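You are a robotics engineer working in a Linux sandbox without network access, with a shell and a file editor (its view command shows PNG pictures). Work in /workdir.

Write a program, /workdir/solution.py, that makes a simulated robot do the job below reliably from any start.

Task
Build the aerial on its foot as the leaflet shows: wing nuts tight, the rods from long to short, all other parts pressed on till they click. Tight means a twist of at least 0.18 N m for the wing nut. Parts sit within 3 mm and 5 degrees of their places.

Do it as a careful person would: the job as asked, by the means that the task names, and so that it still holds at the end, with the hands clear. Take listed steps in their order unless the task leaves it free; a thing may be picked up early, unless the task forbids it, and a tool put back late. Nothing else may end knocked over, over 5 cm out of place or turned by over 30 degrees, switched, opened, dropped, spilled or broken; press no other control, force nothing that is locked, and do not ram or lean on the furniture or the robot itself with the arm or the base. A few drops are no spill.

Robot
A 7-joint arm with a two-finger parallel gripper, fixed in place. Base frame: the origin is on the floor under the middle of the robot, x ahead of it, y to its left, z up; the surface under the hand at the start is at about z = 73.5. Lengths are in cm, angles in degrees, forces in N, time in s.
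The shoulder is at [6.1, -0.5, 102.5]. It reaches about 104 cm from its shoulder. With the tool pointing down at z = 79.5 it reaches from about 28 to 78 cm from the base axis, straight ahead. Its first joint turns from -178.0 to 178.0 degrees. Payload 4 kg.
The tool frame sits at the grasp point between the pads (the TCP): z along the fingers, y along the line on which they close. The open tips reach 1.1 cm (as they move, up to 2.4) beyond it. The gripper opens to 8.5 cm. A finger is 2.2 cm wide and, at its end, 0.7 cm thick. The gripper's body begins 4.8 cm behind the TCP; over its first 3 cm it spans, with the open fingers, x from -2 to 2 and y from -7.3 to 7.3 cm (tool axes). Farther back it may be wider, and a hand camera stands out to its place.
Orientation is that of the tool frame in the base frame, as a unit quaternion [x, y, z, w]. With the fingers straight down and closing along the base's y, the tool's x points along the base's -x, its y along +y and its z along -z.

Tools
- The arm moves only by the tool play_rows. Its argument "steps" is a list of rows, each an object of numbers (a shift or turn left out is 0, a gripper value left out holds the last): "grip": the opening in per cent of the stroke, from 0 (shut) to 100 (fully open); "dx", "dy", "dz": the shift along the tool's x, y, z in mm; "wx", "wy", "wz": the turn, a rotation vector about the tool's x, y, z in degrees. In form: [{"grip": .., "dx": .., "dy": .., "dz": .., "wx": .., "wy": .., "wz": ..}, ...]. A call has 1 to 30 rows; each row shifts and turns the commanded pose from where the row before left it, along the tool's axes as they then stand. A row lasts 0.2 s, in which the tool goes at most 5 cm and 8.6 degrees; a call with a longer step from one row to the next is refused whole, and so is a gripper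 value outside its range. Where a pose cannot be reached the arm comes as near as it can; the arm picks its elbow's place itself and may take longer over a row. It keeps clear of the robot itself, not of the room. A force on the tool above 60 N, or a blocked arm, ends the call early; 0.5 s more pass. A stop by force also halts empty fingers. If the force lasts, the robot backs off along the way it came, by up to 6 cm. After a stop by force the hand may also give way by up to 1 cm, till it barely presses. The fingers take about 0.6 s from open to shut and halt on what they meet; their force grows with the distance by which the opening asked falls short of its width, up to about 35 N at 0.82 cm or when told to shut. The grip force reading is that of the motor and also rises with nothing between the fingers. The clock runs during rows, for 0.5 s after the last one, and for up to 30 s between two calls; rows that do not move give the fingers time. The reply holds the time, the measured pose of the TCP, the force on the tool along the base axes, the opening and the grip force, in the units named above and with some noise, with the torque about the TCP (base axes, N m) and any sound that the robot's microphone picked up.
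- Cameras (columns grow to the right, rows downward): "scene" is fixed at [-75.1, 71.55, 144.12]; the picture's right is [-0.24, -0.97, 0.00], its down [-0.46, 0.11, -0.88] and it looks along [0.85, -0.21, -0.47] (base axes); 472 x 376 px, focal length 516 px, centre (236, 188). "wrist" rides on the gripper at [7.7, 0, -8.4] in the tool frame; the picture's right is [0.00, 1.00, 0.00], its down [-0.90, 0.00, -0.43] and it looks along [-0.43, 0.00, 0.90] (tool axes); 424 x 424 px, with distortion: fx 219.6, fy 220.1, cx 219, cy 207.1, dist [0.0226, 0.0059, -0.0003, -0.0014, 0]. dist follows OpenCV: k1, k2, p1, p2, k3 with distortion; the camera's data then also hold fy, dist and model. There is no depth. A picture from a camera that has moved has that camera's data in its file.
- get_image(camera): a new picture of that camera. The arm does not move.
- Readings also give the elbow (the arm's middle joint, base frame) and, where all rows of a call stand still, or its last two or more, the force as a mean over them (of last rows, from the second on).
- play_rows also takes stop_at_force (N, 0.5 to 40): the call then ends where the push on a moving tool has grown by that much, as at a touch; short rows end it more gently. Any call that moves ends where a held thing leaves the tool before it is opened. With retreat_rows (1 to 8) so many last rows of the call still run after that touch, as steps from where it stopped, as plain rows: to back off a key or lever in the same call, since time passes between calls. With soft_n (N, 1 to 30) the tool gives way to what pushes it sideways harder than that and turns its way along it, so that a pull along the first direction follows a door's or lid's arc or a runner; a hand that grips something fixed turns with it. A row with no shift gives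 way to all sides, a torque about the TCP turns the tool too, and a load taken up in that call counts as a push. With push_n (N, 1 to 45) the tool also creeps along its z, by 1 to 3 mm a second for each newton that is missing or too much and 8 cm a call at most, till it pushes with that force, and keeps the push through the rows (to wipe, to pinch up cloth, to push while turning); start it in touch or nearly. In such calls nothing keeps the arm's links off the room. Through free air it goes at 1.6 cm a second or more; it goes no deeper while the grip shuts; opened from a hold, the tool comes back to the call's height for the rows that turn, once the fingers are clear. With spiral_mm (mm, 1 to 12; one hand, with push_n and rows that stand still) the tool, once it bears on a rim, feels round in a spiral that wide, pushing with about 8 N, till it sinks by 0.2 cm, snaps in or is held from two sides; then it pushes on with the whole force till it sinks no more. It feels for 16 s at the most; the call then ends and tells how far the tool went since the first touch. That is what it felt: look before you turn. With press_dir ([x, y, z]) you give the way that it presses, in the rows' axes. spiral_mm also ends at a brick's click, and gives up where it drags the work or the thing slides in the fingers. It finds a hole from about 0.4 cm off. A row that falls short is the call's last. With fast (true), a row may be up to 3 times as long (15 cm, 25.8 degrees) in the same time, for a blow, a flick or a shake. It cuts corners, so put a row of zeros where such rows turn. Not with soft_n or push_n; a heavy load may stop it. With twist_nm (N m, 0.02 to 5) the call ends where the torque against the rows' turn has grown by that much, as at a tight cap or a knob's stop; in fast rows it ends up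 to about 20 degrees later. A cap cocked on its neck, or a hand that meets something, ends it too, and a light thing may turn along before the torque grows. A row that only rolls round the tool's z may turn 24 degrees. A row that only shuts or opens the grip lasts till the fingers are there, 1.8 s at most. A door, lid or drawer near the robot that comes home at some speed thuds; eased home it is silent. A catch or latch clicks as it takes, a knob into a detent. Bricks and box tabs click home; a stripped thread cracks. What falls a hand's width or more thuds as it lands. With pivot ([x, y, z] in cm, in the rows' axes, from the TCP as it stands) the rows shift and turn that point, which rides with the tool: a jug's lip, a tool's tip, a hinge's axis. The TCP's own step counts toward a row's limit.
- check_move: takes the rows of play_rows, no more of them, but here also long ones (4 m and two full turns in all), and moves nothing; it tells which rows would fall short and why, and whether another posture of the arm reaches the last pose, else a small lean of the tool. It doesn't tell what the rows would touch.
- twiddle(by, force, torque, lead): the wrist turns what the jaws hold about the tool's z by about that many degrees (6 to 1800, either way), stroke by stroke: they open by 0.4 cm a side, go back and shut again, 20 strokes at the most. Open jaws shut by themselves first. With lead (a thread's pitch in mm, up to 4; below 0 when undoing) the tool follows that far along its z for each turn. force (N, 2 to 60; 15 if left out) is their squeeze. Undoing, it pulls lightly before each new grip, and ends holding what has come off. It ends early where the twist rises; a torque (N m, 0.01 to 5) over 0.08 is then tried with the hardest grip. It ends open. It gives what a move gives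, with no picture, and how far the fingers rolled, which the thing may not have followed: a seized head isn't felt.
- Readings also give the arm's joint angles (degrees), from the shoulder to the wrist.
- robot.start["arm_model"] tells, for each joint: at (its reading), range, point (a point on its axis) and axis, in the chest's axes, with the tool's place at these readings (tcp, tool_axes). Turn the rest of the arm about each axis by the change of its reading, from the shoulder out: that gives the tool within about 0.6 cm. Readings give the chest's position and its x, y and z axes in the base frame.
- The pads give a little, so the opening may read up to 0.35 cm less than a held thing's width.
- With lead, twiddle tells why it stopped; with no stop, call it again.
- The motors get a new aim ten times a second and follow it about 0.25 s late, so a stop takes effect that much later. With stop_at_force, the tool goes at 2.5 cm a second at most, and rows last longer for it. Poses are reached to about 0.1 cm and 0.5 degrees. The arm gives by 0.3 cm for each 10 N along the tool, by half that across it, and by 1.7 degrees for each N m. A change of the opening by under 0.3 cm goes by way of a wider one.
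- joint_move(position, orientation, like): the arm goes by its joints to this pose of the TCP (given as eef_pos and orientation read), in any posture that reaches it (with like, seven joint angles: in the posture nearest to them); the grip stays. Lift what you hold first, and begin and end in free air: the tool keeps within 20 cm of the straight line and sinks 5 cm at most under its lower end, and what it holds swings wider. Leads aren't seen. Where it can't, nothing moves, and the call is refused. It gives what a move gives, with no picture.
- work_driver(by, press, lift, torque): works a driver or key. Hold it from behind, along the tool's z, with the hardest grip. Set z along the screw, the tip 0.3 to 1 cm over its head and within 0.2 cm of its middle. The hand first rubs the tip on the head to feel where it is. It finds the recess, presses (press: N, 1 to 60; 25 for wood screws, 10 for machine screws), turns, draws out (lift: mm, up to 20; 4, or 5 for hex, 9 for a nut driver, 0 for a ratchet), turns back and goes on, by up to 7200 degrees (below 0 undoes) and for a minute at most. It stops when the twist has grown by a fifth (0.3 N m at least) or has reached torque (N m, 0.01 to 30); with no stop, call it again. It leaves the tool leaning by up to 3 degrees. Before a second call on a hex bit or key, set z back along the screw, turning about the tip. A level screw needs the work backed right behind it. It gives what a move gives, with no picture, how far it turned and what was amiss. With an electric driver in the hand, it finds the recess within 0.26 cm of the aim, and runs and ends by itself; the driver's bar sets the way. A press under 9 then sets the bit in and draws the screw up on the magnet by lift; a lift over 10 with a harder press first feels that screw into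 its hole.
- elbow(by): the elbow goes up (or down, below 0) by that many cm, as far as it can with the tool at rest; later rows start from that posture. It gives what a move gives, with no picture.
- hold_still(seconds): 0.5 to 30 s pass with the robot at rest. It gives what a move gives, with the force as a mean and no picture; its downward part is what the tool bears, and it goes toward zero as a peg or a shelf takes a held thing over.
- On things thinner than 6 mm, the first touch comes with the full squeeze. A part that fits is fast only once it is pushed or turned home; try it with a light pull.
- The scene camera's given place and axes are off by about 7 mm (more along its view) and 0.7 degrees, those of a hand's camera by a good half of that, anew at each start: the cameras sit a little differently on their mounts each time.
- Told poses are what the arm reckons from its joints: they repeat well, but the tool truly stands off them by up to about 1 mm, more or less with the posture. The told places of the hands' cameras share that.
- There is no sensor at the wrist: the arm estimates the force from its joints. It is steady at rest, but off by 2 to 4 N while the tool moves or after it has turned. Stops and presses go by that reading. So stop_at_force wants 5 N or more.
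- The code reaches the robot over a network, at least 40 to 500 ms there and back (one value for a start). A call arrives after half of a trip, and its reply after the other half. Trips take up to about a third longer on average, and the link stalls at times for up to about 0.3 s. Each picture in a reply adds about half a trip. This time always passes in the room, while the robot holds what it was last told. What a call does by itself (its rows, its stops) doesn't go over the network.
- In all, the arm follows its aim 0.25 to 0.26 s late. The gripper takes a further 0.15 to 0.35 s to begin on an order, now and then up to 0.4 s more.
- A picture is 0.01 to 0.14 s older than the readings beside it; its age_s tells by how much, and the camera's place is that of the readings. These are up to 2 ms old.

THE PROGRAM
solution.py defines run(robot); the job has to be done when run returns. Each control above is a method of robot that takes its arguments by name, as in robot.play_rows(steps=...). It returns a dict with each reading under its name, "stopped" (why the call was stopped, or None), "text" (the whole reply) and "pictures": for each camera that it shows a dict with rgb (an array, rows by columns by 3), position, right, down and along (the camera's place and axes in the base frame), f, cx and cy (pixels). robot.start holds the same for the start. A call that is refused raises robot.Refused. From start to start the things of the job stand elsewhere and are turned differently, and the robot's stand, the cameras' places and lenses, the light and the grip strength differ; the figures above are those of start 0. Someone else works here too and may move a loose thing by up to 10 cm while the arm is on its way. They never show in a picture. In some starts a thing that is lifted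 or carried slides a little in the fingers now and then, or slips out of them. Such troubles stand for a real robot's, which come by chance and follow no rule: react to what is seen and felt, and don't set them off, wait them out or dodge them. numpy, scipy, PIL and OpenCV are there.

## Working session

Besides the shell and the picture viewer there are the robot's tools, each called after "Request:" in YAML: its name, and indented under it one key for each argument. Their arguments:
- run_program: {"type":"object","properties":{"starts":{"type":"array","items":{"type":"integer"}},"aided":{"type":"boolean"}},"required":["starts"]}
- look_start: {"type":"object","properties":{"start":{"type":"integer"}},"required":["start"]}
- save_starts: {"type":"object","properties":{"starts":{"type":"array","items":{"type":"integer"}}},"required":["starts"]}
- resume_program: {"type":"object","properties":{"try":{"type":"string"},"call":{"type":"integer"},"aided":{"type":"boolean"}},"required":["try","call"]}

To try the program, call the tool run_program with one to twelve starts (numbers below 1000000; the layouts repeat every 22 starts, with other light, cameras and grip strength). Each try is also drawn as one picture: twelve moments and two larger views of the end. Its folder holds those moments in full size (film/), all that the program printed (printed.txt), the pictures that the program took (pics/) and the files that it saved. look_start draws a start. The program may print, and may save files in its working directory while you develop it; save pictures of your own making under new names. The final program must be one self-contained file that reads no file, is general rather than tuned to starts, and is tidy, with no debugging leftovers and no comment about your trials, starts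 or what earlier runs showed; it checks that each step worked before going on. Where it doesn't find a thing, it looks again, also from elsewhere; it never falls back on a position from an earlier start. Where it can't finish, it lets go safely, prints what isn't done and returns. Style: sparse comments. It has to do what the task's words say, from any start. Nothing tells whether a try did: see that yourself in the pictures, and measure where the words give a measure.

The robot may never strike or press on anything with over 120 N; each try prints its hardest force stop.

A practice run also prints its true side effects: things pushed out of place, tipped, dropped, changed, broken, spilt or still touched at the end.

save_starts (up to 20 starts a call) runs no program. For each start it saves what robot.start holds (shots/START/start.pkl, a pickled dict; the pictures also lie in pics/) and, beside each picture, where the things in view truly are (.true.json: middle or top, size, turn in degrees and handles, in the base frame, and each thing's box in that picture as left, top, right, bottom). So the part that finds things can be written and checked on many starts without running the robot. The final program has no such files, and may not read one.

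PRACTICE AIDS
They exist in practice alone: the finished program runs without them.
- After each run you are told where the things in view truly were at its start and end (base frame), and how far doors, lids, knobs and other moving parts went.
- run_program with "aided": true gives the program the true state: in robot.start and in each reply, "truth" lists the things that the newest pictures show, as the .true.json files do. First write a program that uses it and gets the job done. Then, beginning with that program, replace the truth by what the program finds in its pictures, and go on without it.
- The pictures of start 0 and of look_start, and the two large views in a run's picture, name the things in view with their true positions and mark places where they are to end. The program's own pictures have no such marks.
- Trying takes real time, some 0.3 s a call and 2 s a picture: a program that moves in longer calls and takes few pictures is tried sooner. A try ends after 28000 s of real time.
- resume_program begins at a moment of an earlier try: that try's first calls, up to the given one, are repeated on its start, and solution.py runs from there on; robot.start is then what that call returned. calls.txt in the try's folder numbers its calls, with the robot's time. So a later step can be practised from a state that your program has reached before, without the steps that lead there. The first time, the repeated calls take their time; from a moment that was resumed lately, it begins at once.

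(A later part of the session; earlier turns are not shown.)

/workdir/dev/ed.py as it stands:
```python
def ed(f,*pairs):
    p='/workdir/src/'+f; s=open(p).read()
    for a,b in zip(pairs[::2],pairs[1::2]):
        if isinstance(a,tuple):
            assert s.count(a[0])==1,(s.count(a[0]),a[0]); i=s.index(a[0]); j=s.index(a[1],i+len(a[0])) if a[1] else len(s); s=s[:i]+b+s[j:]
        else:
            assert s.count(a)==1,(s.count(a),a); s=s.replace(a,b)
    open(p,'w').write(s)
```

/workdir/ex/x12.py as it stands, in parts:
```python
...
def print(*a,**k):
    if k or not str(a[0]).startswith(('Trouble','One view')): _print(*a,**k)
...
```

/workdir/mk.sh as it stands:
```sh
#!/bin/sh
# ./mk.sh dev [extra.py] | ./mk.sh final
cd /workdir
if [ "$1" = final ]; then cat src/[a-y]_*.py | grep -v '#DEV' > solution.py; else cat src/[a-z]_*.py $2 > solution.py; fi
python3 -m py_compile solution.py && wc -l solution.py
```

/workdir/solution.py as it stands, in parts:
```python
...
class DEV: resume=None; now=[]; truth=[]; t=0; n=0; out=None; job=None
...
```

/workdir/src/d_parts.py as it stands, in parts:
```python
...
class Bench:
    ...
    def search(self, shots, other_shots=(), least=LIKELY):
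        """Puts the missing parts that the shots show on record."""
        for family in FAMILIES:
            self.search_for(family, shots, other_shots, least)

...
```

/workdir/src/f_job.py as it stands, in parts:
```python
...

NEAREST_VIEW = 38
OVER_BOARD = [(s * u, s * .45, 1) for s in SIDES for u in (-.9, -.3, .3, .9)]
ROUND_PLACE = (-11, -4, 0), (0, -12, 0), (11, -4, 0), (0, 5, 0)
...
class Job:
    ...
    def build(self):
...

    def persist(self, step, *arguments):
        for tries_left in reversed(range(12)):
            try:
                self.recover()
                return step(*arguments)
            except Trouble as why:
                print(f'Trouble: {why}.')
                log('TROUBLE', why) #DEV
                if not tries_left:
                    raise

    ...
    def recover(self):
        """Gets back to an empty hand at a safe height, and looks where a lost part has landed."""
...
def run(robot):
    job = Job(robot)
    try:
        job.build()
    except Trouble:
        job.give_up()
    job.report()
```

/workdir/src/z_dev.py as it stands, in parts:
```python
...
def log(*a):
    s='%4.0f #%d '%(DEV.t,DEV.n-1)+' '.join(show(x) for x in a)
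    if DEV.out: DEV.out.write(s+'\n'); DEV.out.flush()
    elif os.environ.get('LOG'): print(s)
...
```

```bash
cd /workdir && cat > dev/tq.py <<'E'
import sys,glob,re
for d in sorted(glob.glob(f'/workdir/runs/{sys.argv[1]}_*')):
    L=open(d+'/calls.log').read().splitlines(); out=[]
    P=[(float(l.split()[0]),eval(re.search(r' T (\[.*?\])',l).group(1))[2],*map(float,re.search(r' w (\S+) (\S+)',l).groups())) for l in L]
    for l in open(d+'/log.txt'):
        if 'TIGHT' in l:
            t=float(l.split()[0]); i=next(i for i,p in enumerate(P) if p[0]>t-1 and p[2]>3)
            out.append(' '.join('%.2f'%(p[1]-P[i][1]) for p in P[i-9:i])+' | g%.0f'%P[i-1][3])
    print(d[-2:],'max%.0f'%max(p[3] for p in P),'   '.join(out))
E
python3 dev/tq.py 035
```

```text
48 max26 0.10 0.05 -0.21 -0.26 -0.19 0.10 0.16 0.31 0.22 | g16   0.13 0.32 0.38 0.44 0.36 0.36 0.48 0.46 0.56 | g13
51 max42 0.07 0.14 0.24 0.29 0.20 0.40 0.44 0.53 0.53 | g19   0.37 0.46 0.35 0.52 0.53 0.32 0.47 0.49 0.61 | g13
52 max34 0.01 0.04 0.12 0.27 0.22 0.44 0.49 0.51 0.55 | g18   0.45 0.53 0.63 0.61 0.78 0.08 -0.06 0.24 0.51 | g21
55 max40 -0.15 -0.18 -0.12 0.11 0.12 0.20 0.23 0.20 0.47 | g17   0.54 0.15 -0.06 0.26 0.24 0.24 0.57 0.66 0.68 | g14
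56 max36 0.25 0.25 0.20 0.26 0.23 0.61 0.39 0.59 0.66 | g15   0.31 0.07 0.19 0.37 0.24 0.10 0.29 0.28 0.27 | g13
57 max31 -0.06 -0.12 -0.23 -0.21 0.07 0.22 0.18 0.15 0.30 | g15   0.44 0.45 0.56 0.48 0.06 0.22 0.35 0.35 0.48 | g17
58 max22 0.16 0.08 0.27 0.22 0.33 0.17 0.31 0.29 0.38 | g19   0.24 0.12 0.25 0.24 0.28 -0.17 -0.05 0.29 0.18 | g21
60 max37 -0.04 -0.04 0.22 0.21 0.30 0.33 0.36 0.39 0.47 | g20   0.31 0.30 0.37 0.33 0.48 0.50 0.52 0.44 0.43 | g15
62 max41 -0.03 0.02 0.21 0.16 0.38 0.38 0.39 0.51 0.35 | g16   0.49 0.51 0.41 0.51 0.12 -0.03 0.15 0.19 0.41 | g18
64 max37 0.13 0.28 0.35 0.39 0.37 0.35 0.44 0.68 0.63 | g17   0.41 0.36 0.41 0.34 0.47 0.53 0.47 0.43 0.51 | g19
65 max44 -0.44 -0.09 0.02 -0.06 0.05 0.30 0.31 0.62 0.64 | g15   0.23 0.25 0.27 0.32 0.40 0.51 0.47 0.59 0.49 | g15
```

```bash
cd /workdir && python3 - <<'E'
exec(open('dev/ed.py').read())
ed('f_job.py',"""    def persist(self, step, *arguments):
        for tries_left in reversed(range(12)):
            try:
                self.recover()
                return step(*arguments)
            except Trouble as why:
""","""    def persist(self, step):
        for tries_left in reversed(range(12)):
            try:
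                self.recover()
                return step()
            except SETBACKS as why:
                log('CRASH', traceback.format_exc()[-400:].replace('\\n', ' ')[-110:], why) if not isinstance(why, Trouble) else 0 #DEV
""","""        try:
            self.recover()
        except Trouble as why:
            print(f'The hand could not be freed: {why}.')
""","""        try:
            self.persist(self.rise)
        except SETBACKS:
            print('The hand could not be freed.')
""","""        job.build()
    except Trouble:""","""        job.build()
    except SETBACKS:""","""NEAREST_VIEW = 38
""","""SETBACKS = Trouble, ValueError, cv2.error  # the last two: a picture that makes no sense
NEAREST_VIEW = 38
""")
ed('f_job.py',"""log('CRASH', traceback.format_exc()[-400:].replace('\\n', ' ')[-110:], why) if not""","""(log('CRASH'), DEV.out.write(traceback.format_exc())) if not""")
E
./mk.sh final && ./mk.sh dev && grep -n "CRASH" solution.py | cut -c1-160
```

```text
2065 solution.py
2157 solution.py
1600:                (log('CRASH'), DEV.out.write(traceback.format_exc())) if not isinstance(why, Trouble) else 0 #DEV
2155:    except Exception: log('CRASH'); DEV.out.write(traceback.format_exc()); print('CRASH')
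```

Request:
run_program:
  starts: [66,67,68,69,71,72,74,75,76,81,83,85]
  aided: true

```text
start 66: the program ran to its end; ended at 1040 s after 608 calls; force stops 0; side effects: none; picture: runs/036_start66/film.png
truly, at the start (base frame, cm): aerial foot middle [45.2, 37.1, 80.0], turned -45.0 degrees; boom saddle middle [33.8, 44.8, 75.3], turned -45.0 degrees; aerial boom middle [35.3, 27.2, 75.3], turned -45.0 degrees; clamp plate middle [50.8, 50.8, 75.0], turned -146.0 degrees; wing nut middle [61.5, 30.9, 75.5], turned -167.0 degrees; reflector rod middle [24.2, 63.9, 75.7], turned -32.0 degrees; dipole loop middle [12.9, 71.4, 74.7], turned 122.0 degrees; balun block middle [39.4, 53.9, 75.6], turned 143.0 degrees; dipole cover middle [32.3, 57.4, 75.3], turned 169.0 degrees; long director rod middle [61.7, 5.6, 75.7], turned -60.0 degrees; long director rod middle [66.1, 20.7, 75.7], turned -45.0 degrees; medium director rod middle [63.2, 25.8, 75.7], turned 138.0 degrees; medium director rod middle [75.3, 20.9, 75.7], turned 141.0 degrees; short director rod middle [75.5, 7.2, 75.7], turned 142.0 degrees; short director rod middle [84.4, 3.9, 74.6], turned 126.0 degrees; beige work board middle [42.7, 34.6, 74.0], turned -45.0 degrees
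truly, at the end (base frame, cm): aerial foot middle [45.1, 37.1, 80.0], turned -45.0 degrees; boom saddle middle [45.2, 37.2, 81.9], turned -45.0 degrees; aerial boom middle [44.4, 38.0, 82.7], turned -45.0 degrees; clamp plate middle [45.1, 37.1, 83.9], turned 134.0 degrees; wing nut middle [46.9, 38.9, 85.3], turned 127.0 degrees; wing nut middle [43.4, 35.4, 85.3], turned -135.0 degrees; reflector rod middle [31.0, 51.4, 83.8], turned -45.0 degrees; dipole loop middle [35.1, 47.3, 83.9], turned 135.0 degrees; dipole cover middle [35.1, 47.3, 86.0], turned 134.0 degrees; long director rod middle [39.0, 43.5, 83.8], turned -45.0 degrees; long director rod middle [41.9, 40.5, 83.8], turned -45.0 degrees; medium director rod middle [48.4, 34.0, 83.8], turned 135.0 degrees; medium director rod middle [51.5, 30.9, 83.8], turned 135.0 degrees; short director rod middle [54.6, 27.8, 83.8], turned 135.0 degrees; short director rod middle [57.8, 24.6, 83.8], turned 135.0 degrees; beige work board middle [42.7, 34.6, 74.0], turned -45.0 degrees
Not mounted: nothing.
Wing nuts tight: 2 of 2. Clicks missing: 0.

start 67: the program ran to its end; ended at 1105 s after 614 calls; force stops 0; side effects: none; picture: runs/036_start67/film.png
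truly, at the start (base frame, cm): aerial foot middle [42.9, 33.0, 80.0], turned -45.0 degrees; boom saddle middle [31.6, 40.8, 75.3], turned -45.0 degrees; aerial boom middle [32.9, 23.2, 75.3], turned -45.0 degrees; clamp plate middle [50.7, 21.7, 75.0], turned -45.0 degrees; wing nut middle [18.9, 65.8, 75.5], turned 1.0 degrees; wing nut middle [72.1, 24.8, 75.5], turned 103.0 degrees; reflector rod middle [40.0, 52.3, 75.7], turned 47.0 degrees; dipole loop middle [23.1, 62.6, 75.8], turned 138.0 degrees; balun block middle [27.5, 17.3, 75.6], turned -157.0 degrees; dipole cover middle [7.7, 62.6, 74.8], turned 176.0 degrees; long director rod middle [73.5, 10.6, 75.7], turned -43.0 degrees; long director rod middle [63.7, 16.5, 75.7], turned -45.0 degrees; medium director rod middle [60.0, 19.2, 75.7], turned -50.0 degrees; medium director rod middle [68.8, 11.4, 75.7], turned -45.0 degrees; short director rod middle [73.4, 0.2, 74.6], turned 156.0 degrees; short director rod middle [62.0, 9.7, 75.7], turned -45.0 degrees
truly, at the end (base frame, cm): aerial foot middle [42.9, 33.1, 80.0], turned -45.0 degrees; boom saddle middle [42.9, 33.1, 81.9], turned -45.0 degrees; aerial boom middle [42.2, 34.0, 82.7], turned -45.0 degrees; clamp plate middle [42.9, 33.1, 83.9], turned -47.0 degrees; wing nut middle [41.1, 31.3, 85.3], turned 40.0 degrees; wing nut middle [44.7, 34.8, 85.3], turned 117.0 degrees; reflector rod middle [28.8, 47.4, 83.8], turned -45.0 degrees; dipole loop middle [32.9, 43.3, 83.9], turned 135.0 degrees; dipole cover middle [32.9, 43.3, 86.0], turned 134.0 degrees; long director rod middle [39.7, 36.4, 83.8], turned -45.0 degrees; long director rod middle [36.7, 39.4, 83.8], turned -45.0 degrees; medium director rod middle [46.2, 29.9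, 83.8], turned -45.0 degrees; medium director rod middle [49.3, 26.8, 83.8], turned -45.0 degrees; short director rod middle [55.5, 20.5, 83.8], turned 135.0 degrees; short director rod middle [52.4, 23.7, 83.8], turned -45.0 degrees; beige work board middle [40.4, 30.6, 74.0], turned -45.0 degrees
Trouble: the held thing left the tool; the commanded pose is now the measured one.
Not mounted: nothing.
Wing nuts tight: 2 of 2. Clicks missing: 0.

start 68: the program ran to its end; ended at 979 s after 566 calls; force stops 0; side effects: none; picture: runs/036_start68/film.png
truly, at the start (base frame, cm): aerial foot middle [46.4, 29.5, 80.0], turned -45.0 degrees; boom saddle middle [38.3, 45.1, 75.3], turned -147.0 degrees; aerial boom middle [36.5, 19.7, 75.3], turned -45.0 degrees; clamp plate middle [54.2, 18.2, 75.0], turned -45.0 degrees; wing nut middle [38.1, 55.8, 75.5], turned 54.0 degrees; wing nut middle [64.7, 24.1, 75.5], turned 145.0 degrees; reflector rod middle [25.7, 64.6, 75.7], turned -46.0 degrees; dipole loop middle [23.1, 52.8, 75.8], turned -45.0 degrees; balun block middle [48.1, 45.4, 75.6], turned 166.0 degrees; dipole cover middle [10.7, 59.7, 74.2], turned 58.0 degrees; long director rod middle [70.6, 1.1, 75.7], turned -45.0 degrees; long director rod middle [67.2, 13.0, 75.7], turned -45.0 degrees; medium director rod middle [60.5, 11.3, 75.7], turned -45.0 degrees; medium director rod middle [72.3, 7.9, 75.7], turned -45.0 degrees; short director rod middle [74.7, -7.7, 74.6], turned -6.0 degrees; short director rod middle [65.5, 6.2, 75.7], turned -45.0 degrees
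truly, at the end (base frame, cm): aerial foot middle [46.4, 29.6, 80.0], turned -46.0 degrees; boom saddle middle [46.5, 29.7, 81.9], turned 134.0 degrees; aerial boom middle [45.7, 30.5, 82.7], turned -46.0 degrees; clamp plate middle [46.5, 29.7, 83.9], turned -47.0 degrees; wing nut middle [48.2, 31.3, 85.3], turned -41.0 degrees; wing nut middle [44.7, 27.8, 85.3], turned -170.0 degrees; reflector rod middle [32.6, 44.1, 83.8], turned -46.0 degrees; dipole loop middle [36.6, 40.0, 83.9], turned -46.0 degrees; dipole cover middle [36.6, 40.0, 86.0], turned -46.0 degrees; long director rod middle [40.3, 36.1, 83.8], turned -46.0 degrees; long director rod middle [43.3, 33.1, 83.8], turned -46.0 degrees; medium director rod middle [49.7, 26.4, 83.8], turned -46.0 degrees; medium director rod middle [52.7, 23.3, 83.8], turned -46.0 degrees; short director rod middle [58.8, 16.9, 83.8], turned -46.0 degrees; short director rod middle [55.8, 20.1, 83.8], turned -46.0 degrees; beige work board middle [44.0, 27.1, 74.0], turned -45.0 degrees
Not mounted: nothing.
Wing nuts tight: 2 of 2. Clicks missing: 0.

start 69: the program ran to its end; ended at 1341 s after 758 calls; force stops 0; side effects: none; picture: runs/036_start69/film.png
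truly, at the start (base frame, cm): aerial foot middle [53.5, 29.5, 80.0], turned -45.0 degrees; boom saddle middle [42.2, 37.3, 75.3], turned -45.0 degrees; aerial boom middle [43.5, 19.7, 75.3], turned -45.0 degrees; clamp plate middle [61.3, 18.2, 75.0], turned -45.0 degrees; wing nut middle [31.5, 37.1, 75.5], turned 46.0 degrees; wing nut middle [75.2, 25.8, 75.5], turned -59.0 degrees; reflector rod middle [34.3, 64.2, 75.7], turned 137.0 degrees; dipole loop middle [30.2, 52.8, 75.8], turned -45.0 degrees; balun block middle [41.1, 56.7, 75.6], turned -66.0 degrees; dipole cover middle [20.9, 52.6, 75.3], turned -2.0 degrees; long director rod middle [78.0, -5.8, 75.7], turned -14.0 degrees; long director rod middle [83.1, 22.4, 75.5], turned -28.0 degrees; medium director rod middle [67.5, 11.3, 75.7], turned -45.0 degrees; medium director rod middle [79.4, 7.9, 75.7], turned -45.0 degrees; short director rod middle [92.0, 0.7, 74.6], turned 34.0 degrees; short director rod middle [47.3, 7.2, 75.7], turned -133.0 degrees
truly, at the end (base frame, cm): aerial foot middle [53.6, 29.6, 80.0], turned -46.0 degrees; boom saddle middle [53.7, 29.6, 81.9], turned -46.0 degrees; aerial boom middle [53.0, 30.4, 82.7], turned -45.0 degrees; clamp plate middle [53.6, 29.6, 83.9], turned -47.0 degrees; wing nut middle [51.8, 27.9, 85.3], turned 19.0 degrees; wing nut middle [55.4, 31.4, 85.3], turned -50.0 degrees; reflector rod middle [39.6, 43.7, 83.8], turned 135.0 degrees; dipole loop middle [43.7, 39.6, 83.9], turned -44.0 degrees; dipole cover middle [43.7, 39.6, 86.0], turned -45.0 degrees; long director rod middle [50.5, 32.9, 83.8], turned -45.0 degrees; long director rod middle [47.5, 35.8, 83.8], turned -45.0 degrees; medium director rod middle [57.0, 26.4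, 83.8], turned -45.0 degrees; medium director rod middle [60.1, 23.2, 83.8], turned -45.0 degrees; short director rod middle [66.4, 17.0, 83.8], turned 135.0 degrees; short director rod middle [63.2, 20.1, 83.8], turned -45.0 degrees; beige work board middle [51.1, 27.1, 74.0], turned -45.0 degrees
Not mounted: nothing.
Wing nuts tight: 2 of 2. Clicks missing: 0.

start 71: the program ran to its end; ended at 1031 s after 607 calls; force stops 0; side effects: none; picture: runs/036_start71/film.png
truly, at the start (base frame, cm): aerial foot middle [50.0, 33.0, 80.0], turned -45.0 degrees; boom saddle middle [38.7, 40.8, 75.3], turned -45.0 degrees; aerial boom middle [40.0, 23.2, 75.3], turned -45.0 degrees; clamp plate middle [69.4, 31.4, 75.0], turned 30.0 degrees; wing nut middle [32.8, 20.1, 75.5], turned 79.0 degrees; wing nut middle [78.3, 20.5, 75.5], turned -131.0 degrees; reflector rod middle [22.0, 61.0, 75.7], turned -45.0 degrees; dipole loop middle [26.6, 56.4, 75.8], turned -45.0 degrees; balun block middle [34.3, 46.6, 75.6], turned 110.0 degrees; dipole cover middle [38.2, 52.4, 75.3], turned -10.0 degrees; long director rod middle [74.2, 4.6, 75.7], turned -45.0 degrees; long director rod middle [90.0, 5.6, 74.6], turned 153.0 degrees; medium director rod middle [64.0, 14.8, 75.7], turned -45.0 degrees; medium director rod middle [75.9, 11.4, 75.7], turned -45.0 degrees; short director rod middle [81.0, 6.3, 75.7], turned -45.0 degrees; short director rod middle [69.1, 9.7, 75.7], turned -45.0 degrees
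truly, at the end (base frame, cm): aerial foot middle [50.0, 33.1, 80.0], turned -46.0 degrees; boom saddle middle [50.0, 33.1, 81.9], turned -46.0 degrees; aerial boom middle [49.3, 33.9, 82.7], turned -46.0 degrees; clamp plate middle [50.0, 33.1, 83.9], turned 134.0 degrees; wing nut middle [48.2, 31.3, 85.3], turned 167.0 degrees; wing nut middle [51.8, 34.8, 85.3], turned -83.0 degrees; reflector rod middle [36.1, 47.5, 83.8], turned -45.0 degrees; dipole loop middle [40.2, 43.3, 83.9], turned -46.0 degrees; dipole cover middle [40.2, 43.3, 86.0], turned -46.0 degrees; long director rod middle [43.9, 39.4, 83.8], turned -45.0 degrees; long director rod middle [46.8, 36.4, 83.8], turned 135.0 degrees; medium director rod middle [53.3, 29.8, 83.8], turned -46.0 degrees; medium director rod middle [56.3, 26.7, 83.8], turned -46.0 degrees; short director rod middle [62.5, 20.4, 83.8], turned -46.0 degrees; short director rod middle [59.4, 23.5, 83.8], turned -46.0 degrees; beige work board middle [47.5, 30.6, 74.0], turned -45.0 degrees
Not mounted: nothing.
Wing nuts tight: 2 of 2. Clicks missing: 0.

start 72: the program ran to its end; ended at 1124 s after 687 calls; force stops 0; side effects: none; picture: runs/036_start72/film.png
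truly, at the start (base frame, cm): aerial foot middle [42.9, 40.1, 80.0], turned -45.0 degrees; boom saddle middle [31.6, 47.9, 75.3], turned -45.0 degrees; aerial boom middle [32.9, 30.3, 75.3], turned -45.0 degrees; clamp plate middle [52.5, 48.7, 75.0], turned 65.0 degrees; wing nut middle [20.8, 48.7, 75.5], turned 84.0 degrees; wing nut middle [61.8, 40.8, 75.5], turned 6.0 degrees; reflector rod middle [10.6, 73.0, 74.6], turned 155.0 degrees; dipole loop middle [12.8, 57.1, 75.8], turned -45.0 degrees; balun block middle [32.4, 67.5, 75.6], turned -165.0 degrees; dipole cover middle [37.6, 57.3, 75.3], turned 34.0 degrees; long director rod middle [67.1, 11.7, 75.7], turned -45.0 degrees; long director rod middle [63.7, 23.6, 75.7], turned -45.0 degrees; medium director rod middle [56.9, 21.9, 75.7], turned -45.0 degrees; medium director rod middle [68.8, 18.5, 75.7], turned -45.0 degrees; short director rod middle [73.9, 13.4, 75.7], turned -45.0 degrees; short director rod middle [80.3, 7.4, 74.6], turned -175.0 degrees
truly, at the end (base frame, cm): aerial foot middle [42.9, 40.1, 80.0], turned -45.0 degrees; boom saddle middle [42.9, 40.1, 81.9], turned -45.0 degrees; aerial boom middle [42.1, 40.9, 82.7], turned -45.0 degrees; clamp plate middle [43.0, 40.1, 83.9], turned 134.0 degrees; wing nut middle [41.1, 38.3, 85.3], turned -168.0 degrees; wing nut middle [44.7, 41.9, 85.3], turned -48.0 degrees; reflector rod middle [28.7, 54.2, 83.8], turned 135.0 degrees; dipole loop middle [32.8, 50.1, 83.9], turned -45.0 degrees; dipole cover middle [32.8, 50.1, 86.0], turned -45.0 degrees; long director rod middle [36.6, 46.3, 83.8], turned -45.0 degrees; long director rod middle [39.6, 43.3, 83.8], turned -44.0 degrees; medium director rod middle [46.1, 36.9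, 83.8], turned -45.0 degrees; medium director rod middle [49.2, 33.7, 83.8], turned -45.0 degrees; short director rod middle [52.4, 30.6, 83.8], turned -45.0 degrees; short director rod middle [55.5, 27.5, 83.8], turned 135.0 degrees; beige work board middle [40.4, 37.6, 74.0], turned -45.0 degrees
Trouble: the held thing left the tool; the commanded pose is now the measured one.
Trouble: stopped in row 5: the held thing left the tool; the commanded pose is now the measured one.
Trouble: the held thing left the tool; the commanded pose is now the measured one.
Not mounted: nothing.
Wing nuts tight: 2 of 2. Clicks missing: 0.

start 74: the program ran to its end; ended at 1194 s after 646 calls; force stops 0; side effects: none; picture: runs/036_start74/film.png
truly, at the start (base frame, cm): aerial foot middle [51.9, 37.2, 80.0], turned -44.0 degrees; boom saddle middle [43.2, 56.3, 75.3], turned -11.0 degrees; aerial boom middle [42.0, 27.3, 75.3], turned -44.0 degrees; clamp plate middle [59.8, 26.0, 75.0], turned -44.0 degrees; wing nut middle [72.7, 31.4, 75.5], turned 56.0 degrees; wing nut middle [70.5, 37.0, 75.5], turned -139.0 degrees; reflector rod middle [14.5, 63.6, 74.6], turned 118.0 degrees; dipole loop middle [32.7, 63.9, 75.8], turned -44.0 degrees; balun block middle [23.5, 61.4, 75.6], turned -79.0 degrees; dipole cover middle [56.3, 50.8, 75.3], turned -141.0 degrees; long director rod middle [76.0, -2.8, 74.6], turned -142.0 degrees; long director rod middle [72.8, 20.9, 75.7], turned -44.0 degrees; medium director rod middle [66.1, 19.1, 75.7], turned -44.0 degrees; medium director rod middle [78.0, 15.8, 75.7], turned -44.0 degrees; short director rod middle [92.8, 4.4, 74.6], turned -137.0 degrees; short director rod middle [71.2, 14.0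, 75.7], turned -44.0 degrees
truly, at the end (base frame, cm): aerial foot middle [51.9, 37.2, 80.0], turned -45.0 degrees; boom saddle middle [51.8, 37.2, 81.9], turned -45.0 degrees; aerial boom middle [51.0, 38.1, 82.7], turned -45.0 degrees; clamp plate middle [51.8, 37.2, 83.9], turned -45.0 degrees; wing nut middle [50.1, 35.4, 85.3], turned -173.0 degrees; wing nut middle [53.6, 39.0, 85.3], turned -47.0 degrees; reflector rod middle [37.6, 51.4, 83.8], turned 135.0 degrees; dipole loop middle [41.7, 47.3, 83.9], turned -45.0 degrees; dipole cover middle [41.7, 47.3, 86.0], turned 134.0 degrees; long director rod middle [45.6, 43.5, 83.8], turned -45.0 degrees; long director rod middle [48.5, 40.5, 83.8], turned -45.0 degrees; medium director rod middle [55.0, 34.0, 83.8], turned -45.0 degrees; medium director rod middle [58.2, 30.9, 83.8], turned -45.0 degrees; short director rod middle [64.4, 24.7, 83.8], turned -45.0 degrees; short director rod middle [61.3, 27.8, 83.8], turned -45.0 degrees; beige work board middle [49.4, 34.7, 74.0], turned -44.0 degrees
Not mounted: nothing.
Wing nuts tight: 2 of 2. Clicks missing: 0.

start 75: the program ran to its end; ended at 1098 s after 592 calls; force stops 0; side effects: none; picture: runs/036_start75/film.png
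truly, at the start (base frame, cm): aerial foot middle [46.4, 36.6, 80.0], turned -45.0 degrees; boom saddle middle [35.1, 44.3, 75.3], turned -45.0 degrees; aerial boom middle [36.5, 26.7, 75.3], turned -45.0 degrees; clamp plate middle [57.3, 43.2, 75.0], turned -149.0 degrees; wing nut middle [43.7, 57.3, 75.5], turned 46.0 degrees; wing nut middle [65.3, 38.1, 75.5], turned -39.0 degrees; reflector rod middle [15.5, 66.3, 75.7], turned 129.0 degrees; dipole loop middle [19.9, 62.1, 75.8], turned -49.0 degrees; balun block middle [29.3, 50.6, 75.6], turned -7.0 degrees; dipole cover middle [34.3, 62.3, 75.3], turned 169.0 degrees; long director rod middle [70.8, 25.1, 75.7], turned 43.0 degrees; long director rod middle [81.5, 4.4, 74.6], turned -64.0 degrees; medium director rod middle [60.5, 18.3, 75.7], turned -45.0 degrees; medium director rod middle [73.6, 27.8, 75.7], turned -132.0 degrees; short director rod middle [77.4, 9.9, 75.7], turned -45.0 degrees; short director rod middle [65.5, 13.2, 75.7], turned -45.0 degrees
truly, at the end (base frame, cm): aerial foot middle [46.4, 36.6, 80.0], turned -45.0 degrees; boom saddle middle [46.5, 36.6, 81.9], turned -45.0 degrees; aerial boom middle [45.7, 37.3, 82.7], turned -45.0 degrees; clamp plate middle [46.4, 36.6, 83.9], turned 133.0 degrees; wing nut middle [48.2, 38.3, 85.3], turned -51.0 degrees; wing nut middle [44.7, 34.8, 85.3], turned 8.0 degrees; reflector rod middle [32.4, 50.8, 83.8], turned 135.0 degrees; dipole loop middle [36.5, 46.7, 83.9], turned -45.0 degrees; dipole cover middle [36.5, 46.7, 86.0], turned 135.0 degrees; long director rod middle [40.3, 42.8, 83.8], turned 135.0 degrees; long director rod middle [43.3, 39.8, 83.8], turned -45.0 degrees; medium director rod middle [49.7, 33.3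, 83.8], turned -45.0 degrees; medium director rod middle [52.8, 30.2, 83.8], turned -45.0 degrees; short director rod middle [59.0, 23.9, 83.8], turned -45.0 degrees; short director rod middle [55.9, 27.0, 83.8], turned -45.0 degrees; beige work board middle [44.0, 34.1, 74.0], turned -45.0 degrees
Not mounted: nothing.
Wing nuts tight: 2 of 2. Clicks missing: 0.

start 76: the program ran to its end; ended at 1192 s after 627 calls; force stops 0; side effects: none; picture: runs/036_start76/film.png
truly, at the start (base frame, cm): aerial foot middle [46.4, 36.6, 80.0], turned -45.0 degrees; boom saddle middle [35.1, 44.3, 75.3], turned -45.0 degrees; aerial boom middle [36.5, 26.7, 75.3], turned -45.0 degrees; clamp plate middle [54.2, 25.3, 75.0], turned -45.0 degrees; wing nut middle [48.2, 51.2, 75.5], turned 66.0 degrees; wing nut middle [38.8, 14.1, 75.5], turned 12.0 degrees; reflector rod middle [12.6, 70.9, 74.6], turned 162.0 degrees; dipole loop middle [27.1, 69.9, 75.8], turned -42.0 degrees; balun block middle [45.9, 56.9, 75.6], turned -33.0 degrees; dipole cover middle [40.3, 58.8, 75.3], turned 53.0 degrees; long director rod middle [72.8, -1.3, 74.6], turned 40.0 degrees; long director rod middle [67.2, 20.0, 75.7], turned -45.0 degrees; medium director rod middle [60.5, 18.3, 75.7], turned -45.0 degrees; medium director rod middle [72.3, 14.9, 75.7], turned -45.0 degrees; short director rod middle [84.6, 7.8, 74.6], turned -1.0 degrees; short director rod middle [65.5, 13.2, 75.7], turned -45.0 degrees
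truly, at the end (base frame, cm): aerial foot middle [46.4, 36.6, 80.0], turned -46.0 degrees; boom saddle middle [46.4, 36.6, 81.9], turned -45.0 degrees; aerial boom middle [45.6, 37.3, 82.7], turned -46.0 degrees; clamp plate middle [46.5, 36.6, 83.9], turned -46.0 degrees; wing nut middle [48.2, 38.3, 85.3], turned 138.0 degrees; wing nut middle [44.6, 34.8, 85.3], turned -5.0 degrees; reflector rod middle [32.4, 50.9, 83.8], turned 135.0 degrees; dipole loop middle [36.5, 46.7, 83.9], turned -46.0 degrees; dipole cover middle [36.5, 46.7, 86.0], turned -46.0 degrees; long director rod middle [43.2, 39.8, 83.8], turned 135.0 degrees; long director rod middle [40.3, 42.9, 83.8], turned -46.0 degrees; medium director rod middle [49.6, 33.3, 83.8], turned -46.0 degrees; medium director rod middle [52.7, 30.1, 83.8], turned -46.0 degrees; short director rod middle [58.9, 23.8, 83.8], turned -46.0 degrees; short director rod middle [55.8, 27.0, 83.8], turned -46.0 degrees; beige work board middle [44.0, 34.1, 74.0], turned -45.0 degrees
Trouble: the fingers missed the cover.
Trouble: the cover is not where it was seen.
Not mounted: nothing.
Wing nuts tight: 2 of 2. Clicks missing: 0.

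start 81: the program ran to its end; ended at 1418 s after 540 calls; force stops 0; side effects: none; picture: runs/036_start81/film.png
truly, at the start (base frame, cm): aerial foot middle [53.5, 29.5, 80.0], turned -45.0 degrees; boom saddle middle [42.2, 37.3, 75.3], turned -45.0 degrees; aerial boom middle [43.6, 19.7, 75.3], turned -45.0 degrees; clamp plate middle [61.3, 18.2, 75.0], turned -45.0 degrees; wing nut middle [52.8, 44.8, 75.5], turned 42.0 degrees; wing nut middle [74.2, 21.8, 75.5], turned -62.0 degrees; reflector rod middle [27.4, 63.3, 75.7], turned 146.0 degrees; dipole loop middle [30.9, 56.9, 75.8], turned 131.0 degrees; balun block middle [56.9, 41.6, 75.6], turned -136.0 degrees; dipole cover middle [41.3, 49.4, 75.3], turned -140.0 degrees; long director rod middle [74.0, -7.1, 75.7], turned 15.0 degrees; long director rod middle [82.9, 19.6, 75.7], turned 138.0 degrees; medium director rod middle [67.5, 11.2, 75.7], turned -45.0 degrees; medium director rod middle [86.5, -6.5, 74.6], turned 56.0 degrees; short director rod middle [92.2, 2.7, 74.6], turned 84.0 degrees; short director rod middle [72.6, 6.2, 75.7], turned -45.0 degrees
truly, at the end (base frame, cm): aerial foot middle [53.5, 29.5, 80.0], turned -45.0 degrees; boom saddle middle [53.6, 29.5, 81.9], turned -45.0 degrees; aerial boom middle [52.9, 30.3, 82.7], turned -45.0 degrees; clamp plate middle [53.6, 29.5, 83.9], turned -45.0 degrees; wing nut middle [51.8, 27.7, 85.3], turned 151.0 degrees; wing nut middle [70.5, -8.0, 75.7], turned 150.0 degrees; reflector rod middle [27.4, 63.3, 75.7], turned 146.0 degrees; dipole loop middle [30.9, 56.9, 75.8], turned 131.0 degrees; balun block middle [56.9, 41.6, 75.6], turned -136.0 degrees; dipole cover middle [24.0, 41.8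, 75.3], turned -135.0 degrees; long director rod middle [74.0, -7.1, 75.7], turned 15.0 degrees; long director rod middle [64.4, 5.1, 75.7], turned 135.0 degrees; medium director rod middle [68.5, -5.0, 75.8], turned -145.0 degrees; medium director rod middle [86.5, -6.5, 74.6], turned 56.0 degrees; short director rod middle [92.2, 2.7, 74.6], turned 84.0 degrees; short director rod middle [72.6, 6.2, 75.7], turned -45.0 degrees
Trouble: the fingers missed the medium rod.
Trouble: the medium rod is not where it was seen.
Trouble: the fingers met something beside the medium rod.
Trouble: the wing nut is not where it was seen.
Trouble: the wing nut is not where it was seen.
Trouble: the wing nut is not where it was seen.
Trouble: no wing nut is in sight.
Trouble: the wing nut is not where it was seen.
Trouble: the wing nut is not where it was seen.
Trouble: no wing nut is in sight.
Trouble: the wing nut is not where it was seen.
Trouble: the wing nut is not where it was seen.
Trouble: the wing nut is not where it was seen.
Trouble: the wing nut is not where it was seen.
Trouble: no wing nut is in sight.
Not mounted: wing nut, dipole, reflector, balun, cover, long rod, long rod, medium rod, medium rod, short rod, short rod.
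Wing nuts tight: 0 of 2. Clicks missing: 0.

start 83: the program ran to its end; ended at 958 s after 602 calls; force stops 0; side effects: none; picture: runs/036_start83/film.png
truly, at the start (base frame, cm): aerial foot middle [48.7, 3.0, 80.0], turned -90.0 degrees; boom saddle middle [46.2, 16.5, 75.3], turned -90.0 degrees; aerial boom middle [34.7, 3.1, 75.3], turned -90.0 degrees; clamp plate middle [56.0, -10.7, 75.0], turned -6.0 degrees; wing nut middle [61.0, -11.4, 75.5], turned 124.0 degrees; wing nut middle [37.2, -30.0, 75.5], turned -51.0 degrees; reflector rod middle [53.8, 45.8, 75.7], turned -65.0 degrees; dipole loop middle [52.0, 35.8, 75.8], turned -94.0 degrees; balun block middle [30.8, 14.7, 75.6], turned -76.0 degrees; dipole cover middle [60.6, 28.0, 75.3], turned 4.0 degrees; long director rod middle [45.7, -34.2, 75.7], turned -90.0 degrees; long director rod middle [51.7, -23.4, 75.7], turned -90.0 degrees; medium director rod middle [45.7, -19.8, 75.7], turned -90.0 degrees; medium director rod middle [51.7, -30.6, 75.7], turned -90.0 degrees; short director rod middle [51.7, -37.8, 75.7], turned -90.0 degrees; short director rod middle [52.4, -46.6, 74.6], turned 53.0 degrees
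truly, at the end (base frame, cm): aerial foot middle [48.7, 3.0, 80.0], turned -91.0 degrees; boom saddle middle [48.7, 2.9, 81.9], turned -91.0 degrees; aerial boom middle [48.8, 4.1, 82.7], turned -91.0 degrees; clamp plate middle [48.6, 3.0, 83.9], turned -92.0 degrees; wing nut middle [51.2, 3.0, 85.3], turned 70.0 degrees; wing nut middle [46.2, 3.0, 85.3], turned -30.0 degrees; reflector rod middle [48.9, 23.0, 83.8], turned -90.0 degrees; dipole loop middle [48.9, 17.2, 83.9], turned -90.0 degrees; dipole cover middle [48.9, 17.2, 86.0], turned -91.0 degrees; long director rod middle [48.8, 7.6, 83.8], turned -91.0 degrees; long director rod middle [48.8, 11.8, 83.8], turned -91.0 degrees; medium director rod middle [48.7, -6.0, 83.8], turned -91.0 degrees; medium director rod middle [48.7, -1.6, 83.8], turned -90.0 degrees; short director rod middle [48.6, -10.4, 83.8], turned -90.0 degrees; short director rod middle [48.6, -14.8, 83.8], turned 89.0 degrees; beige work board middle [45.2, 3.0, 74.0], turned -90.0 degrees
Trouble: the reflector is not where it was seen.
Trouble: the rod in the hand is not the long rod.
Not mounted: nothing.
Wing nuts tight: 2 of 2. Clicks missing: 0.

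start 85: the program ran to its end; ended at 1057 s after 610 calls; force stops 0; side effects: none; picture: runs/036_start85/film.png
truly, at the start (base frame, cm): aerial foot middle [32.3, 43.6, 80.0], turned -45.0 degrees; boom saddle middle [26.4, 59.3, 75.3], turned 168.0 degrees; aerial boom middle [22.3, 33.8, 75.3], turned -45.0 degrees; clamp plate middle [65.6, 25.3, 75.0], turned -133.0 degrees; wing nut middle [11.2, 53.2, 75.5], turned 144.0 degrees; wing nut middle [30.3, 65.6, 75.5], turned 35.0 degrees; reflector rod middle [5.2, 81.5, 74.6], turned 141.0 degrees; dipole loop middle [21.0, 74.2, 75.8], turned 132.0 degrees; balun block middle [7.6, 39.6, 75.6], turned -115.0 degrees; dipole cover middle [21.4, 65.2, 75.3], turned -168.0 degrees; long director rod middle [56.5, 15.2, 75.7], turned -45.0 degrees; long director rod middle [53.1, 27.1, 75.7], turned -45.0 degrees; medium director rod middle [46.3, 25.4, 75.7], turned -45.0 degrees; medium director rod middle [71.5, 18.5, 74.6], turned 125.0 degrees; short director rod middle [65.5, 9.3, 74.6], turned 51.0 degrees; short director rod middle [51.4, 20.3, 75.7], turned -45.0 degrees
truly, at the end (base frame, cm): aerial foot middle [32.3, 43.6, 80.0], turned -46.0 degrees; boom saddle middle [32.3, 43.7, 81.9], turned 135.0 degrees; aerial boom middle [31.6, 44.5, 82.7], turned -45.0 degrees; clamp plate middle [32.3, 43.7, 83.9], turned -47.0 degrees; wing nut middle [34.1, 45.4, 85.3], turned 118.0 degrees; wing nut middle [30.5, 41.9, 85.3], turned 33.0 degrees; reflector rod middle [18.2, 57.9, 83.8], turned 135.0 degrees; dipole loop middle [22.3, 53.8, 83.9], turned 135.0 degrees; dipole cover middle [22.3, 53.8, 86.0], turned 134.0 degrees; long director rod middle [26.1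, 50.0, 83.8], turned -45.0 degrees; long director rod middle [29.1, 47.0, 83.8], turned -45.0 degrees; medium director rod middle [35.6, 40.5, 83.8], turned -45.0 degrees; medium director rod middle [38.7, 37.4, 83.8], turned 135.0 degrees; short director rod middle [44.9, 31.2, 83.8], turned 135.0 degrees; short director rod middle [41.8, 34.3, 83.8], turned -45.0 degrees; beige work board middle [29.8, 41.2, 74.0], turned -45.0 degrees
Not mounted: nothing.
Wing nuts tight: 2 of 2. Clicks missing: 0.
```

```bash
cd /workdir; grep -vE "track| seat| held|sits|down" runs/036_start81/log.txt | awk '$1>80 && $1<800' | cut -c1-210 | head -90
```

```text
  85 #16 confirm <saddle 0.84 (42.3,37.3) t0 e0.07,-0.04,0.05 y0> <saddle 0.69 (42.3,37.2) t0 e0.06,-0.06,0.05 y0>
  88 #17 confirm <saddle 0.69 (42.3,37.2) t0 e0.06,-0.06,0.05 y0> <saddle 0.75 (42.3,37.3) t0 e0.05,-0.04,0.05 y0>
  88 #17 take <saddle 0.75 (42.3,37.3) t0 e0.05,-0.04,0.05 y0> mount 3.60 6.00 0.00 [45 42 -1.00 89 .70 49 -1.30]
 111 #20 MOUNTED <saddle 1.00 (53.6,29.5) t0 e-0.02,-0.00,0.05 y0>
 120 #22 confirm <cover 0.86 (41.4,49.4) t0 e0.07,-0.01,0.05 y0> <cover 0.71 (41.4,49.3) t0 e0.07,-0.13,0.05 y0>
 124 #23 confirm <cover 0.71 (41.4,49.3) t0 e0.07,-0.13,0.05 y0> <cover 0.80 (41.4,49.3) t0 e0.05,-0.11,0.05 y0>
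 124 #23 take <cover 0.80 (41.4,49.3) t0 e0.05,-0.11,0.05 y0> move 3.60 6.00 0.00 [54 52 -1.30 67 1.10 61 75]
 143 #24 laid <cover 1.00 (24.0,41.7) t0 e0.11,-0.10,-14.55 y0>
 152 #26 confirm <medium 0.75 (67.6,11.3) t0 e0.08,0.06,-0.00 y-0> <medium 0.68 (67.6,11.3) t0 e0.06,0.06,-0.00 y-0>
 156 #27 confirm <medium 0.68 (67.6,11.3) t0 e0.06,0.06,-0.00 y-0> <medium 0.68 (67.6,11.2) t0 e0.08,0.04,-0.00 y-0>
 156 #27 take <medium 0.68 (67.6,11.2) t0 e0.08,0.04,-0.00 y-0> move 1.80 4.20 0.00 [10 54 .40 61 -.40 65 35]
 161 #27 width 0.00
 162 #27 TROUBLE the fingers missed the medium rod
 167 #28 gone <wing n 0.71 (74.3,21.8) t0 e1.42,-0.35,-0.10 y40 T72> 0.05
 171 #29 search <wing n 0.37 (72.1,18.6) t180 e-0.82,-3.52,-0.12 y10 T72>
 171 #29 confirm <medium 0.68 (67.6,11.2) t0 e0.08,0.04,-0.00 y-0> <reflec 0.09 (67.9,12.5) t0 e40.47,-50.77,-0.00 y-5>
 171 #29 search <medium 0.65 (71.4,18.4) t90 e0.10,0.07,-0.14 y7 T90>
 171 #29 TROUBLE the medium rod is not where it was seen
 188 #31 search <wing n 0.36 (89.4,4.0) t96 e16.51,-18.12,-0.34 y31 T72>
 188 #31 confirm <long r 0.73 (83.0,19.6) t0 e0.10,0.00,-0.00 y-0> <long r 0.64 (83.0,19.6) t0 e0.11,0.00,-0.00 y-0>
 193 #32 confirm <long r 0.64 (83.0,19.6) t0 e0.11,0.00,-0.00 y-0> <long r 0.65 (83.0,19.6) t0 e0.09,-0.00,0.00 y-0>
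 193 #32 take <long r 0.65 (83.0,19.6) t0 e0.09,-0.00,0.00 y-0> move 1.80 4.20 20.00 [8.20 67 -.50 38 -14 61 44]
 215 #33 laid <long r 1.00 (64.4,5.2) t0 e-9.60,12.28,-0.00 y-60>
 219 #34 search <wing n 0.62 (28.9,23.6) t117 e-23.93,-21.22,-0.37 y-42>
 223 #35 confirm <clamp  0.82 (61.4,18.2) t0 e0.09,-0.02,0.05 y-0> <clamp  0.80 (61.4,18.2) t0 e0.05,-0.04,0.05 y-0>
 226 #36 confirm <clamp  0.80 (61.4,18.2) t0 e0.05,-0.04,0.05 y-0> <clamp  0.80 (61.3,18.2) t0 e0.04,-0.05,0.05 y-0>
 226 #36 take <clamp  0.80 (61.3,18.2) t0 e0.04,-0.05,0.05 y-0> move 2.20 4.60 0.00 [18 49 -.80 74 .80 58 26]
 250 #37 laid <clamp  1.00 (31.4,45.6) t0 e0.09,-0.10,-14.55 y0>
 259 #39 confirm <medium 0.65 (71.4,18.4) t90 e0.10,0.07,-0.14 y7 T90> <medium 0.67 (71.4,18.3) t90 e0.08,0.04,-0.01 y9 T90>
 263 #40 confirm <medium 0.67 (71.4,18.3) t90 e0.08,0.04,-0.01 y9 T90> <medium 0.65 (71.4,18.3) t90 e0.10,-0.01,-0.13 y-18 T90>
 263 #40 take <medium 0.65 (71.4,18.3) t90 e0.10,-0.01,-0.13 y-18 T90> move 0.70 1.80 18.00 [24 52 -.70 68 16 47 32]
 267 #40 TROUBLE the fingers met something beside the medium rod
 273 #42 confirm <medium 0.65 (71.4,18.3) t90 e0.20,-0.21,-0.03 y-22 T90> <medium 0.63 (71.3,18.5) t88 e0.06,-0.04,0.07 y53 T90>
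 279 #43 confirm <medium 0.63 (71.3,18.5) t88 e0.06,-0.04,0.07 y53 T90> <medium 0.61 (71.3,18.4) t90 e0.09,-0.07,-0.03 y-27 T90>
 279 #43 take <medium 0.61 (71.3,18.4) t90 e0.09,-0.07,-0.03 y-27 T90> move 0.70 1.80 27.03 [29 50 1.50 77 28 38 22]
 307 #44 laid <medium 1.00 (67.9,-5.4) t0 e9.14,5.61,-14.90 y0 T2>
 314 #45 gone <wing n 0.62 (28.9,23.6) t117 e-23.93,-21.22,-0.37 y-42> 0.07
 314 #45 confirm <boom 0.83 (43.6,19.6) t0 e0.03,-0.08,0.05 y0> <boom 0.77 (43.7,19.6) t0 e0.05,-0.10,0.05 y0>
 318 #46 confirm <boom 0.77 (43.7,19.6) t0 e0.05,-0.10,0.05 y0> <boom 0.88 (43.6,19.6) t0 e0.04,-0.06,0.05 y0>
 318 #46 take <boom 0.88 (43.6,19.6) t0 e0.04,-0.06,0.05 y0> mount 1.50 3.90 0.01 [29 33 1.30 109 -1.00 38 -72]
 342 #49 MOUNTED <boom 1.00 (52.9,30.2) t0 e-0.01,-0.06,0.05 y-0>
 344 #50 confirm <clamp  1.00 (31.4,45.6) t0 e0.09,0.00,0.05 y0> <clamp  0.75 (31.4,45.6) t0 e0.11,0.02,0.05 y0>
 348 #51 confirm <clamp  0.75 (31.4,45.6) t0 e0.11,0.02,0.05 y0> <clamp  0.79 (31.4,45.6) t0 e0.08,0.01,0.05 y0>
 348 #51 take <clamp  0.79 (31.4,45.6) t0 e0.08,0.01,0.05 y0> mount 2.20 4.60 0.00 [61 42 .00 88 .10 49 -76]
 369 #53 rim 1.97 [-0.3, -0.3, -0.1]
 375 #54 rim 2.00 [0.1, -0.2, 0.3]
 382 #55 rim 1.98 [0.2, -1.1, -0.2]
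 394 #57 MOUNTED <clamp  1.00 (53.7,29.4) t0 e0.14,-0.05,0.05 y0>
 399 #58 confirm <wing n 0.64 (52.8,44.8) t0 e0.04,0.04,-0.00 y-1> <wing n 0.80 (52.8,44.8) t0 e-0.03,0.02,-0.00 y-0>
 403 #59 confirm <wing n 0.80 (52.8,44.8) t0 e-0.03,0.02,-0.00 y-0> <wing n 0.78 (52.8,44.8) t0 e-0.03,0.02,-0.00 y-1>
 403 #59 take <wing n 0.78 (52.8,44.8) t0 e-0.03,0.02,-0.00 y-1> mount 2.95 5.35 0.00 [43 58 -1.00 54 1.10 68 88]
 540 #64 MOUNTED <wing n 1.00 (52.0,27.7) t0 e0.37,-0.30,-1.80 y0 T1>
 546 #65 search <wing n 0.37 (10.7,41.9) t96 e-42.11,-2.90,-0.24 y21>
 579 #72 search <wing n 0.53 (51.4,27.8) t7 e-0.42,0.08,0.74 y5>
 615 #74 confirm <wing n 0.53 (51.4,27.8) t7 e-0.42,0.08,0.74 y5> <wing n 0.28 (51.8,27.8) t2 e0.01,0.06,0.01 y-2>
 615 #74 search <wing n 0.42 (21.2,30.5) t96 e-30.61,2.83,-10.04 y34>
 615 #74 TROUBLE the wing nut is not where it was seen
 643 #79 search <wing n 0.36 (72.9,-11.5) t96 e2.44,-3.52,-0.44 y43 T52>
 656 #81 search <wing n 0.41 (13.8,86.1) t117 e-38.98,41.33,-1.47 y-4>
 662 #82 search <wing n 0.41 (13.8,86.1) t117 e-38.98,41.33,-1.47 y-4>
 702 #84 confirm <wing n 0.41 (13.8,86.1) t117 e-38.98,41.33,-1.47 y-4> <wing n 0.18 (13.0,84.2) t96 e-39.79,39.43,-1.34 y-59>
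 702 #84 TROUBLE the wing nut is not where it was seen
 718 #85 search <wing n 0.38 (14.1,85.6) t96 e-38.71,40.78,-1.34 y12>
 748 #92 search <wing n 0.40 (71.0,-8.6) t180 e0.53,-0.62,-0.22 y-25 T52>
 748 #92 search <wing n 0.40 (71.0,-8.6) t180 e0.53,-0.62,-0.22 y-25 T52>
 782 #94 gone <medium 1.00 (67.9,-5.4) t0 e-0.56,-0.39,-0.10 y-5 T5> 0.19
 782 #94 search <medium 0.68 (68.5,-5.0) t0 e0.03,-0.02,-0.10 y1 T5>
 782 #94 confirm <wing n 0.40 (71.0,-8.6) t180 e0.53,-0.62,-0.22 y-25 T52> <wing n 0.28 (70.6,-8.0) t175 e0.07,0.04,0.44 y-24 T52>
 782 #94 TROUBLE the wing nut is not where it was seen
 789 #95 search <wing n 0.38 (69.7,-7.0) t96 e-0.83,0.97,-0.44 y79 T52>
```

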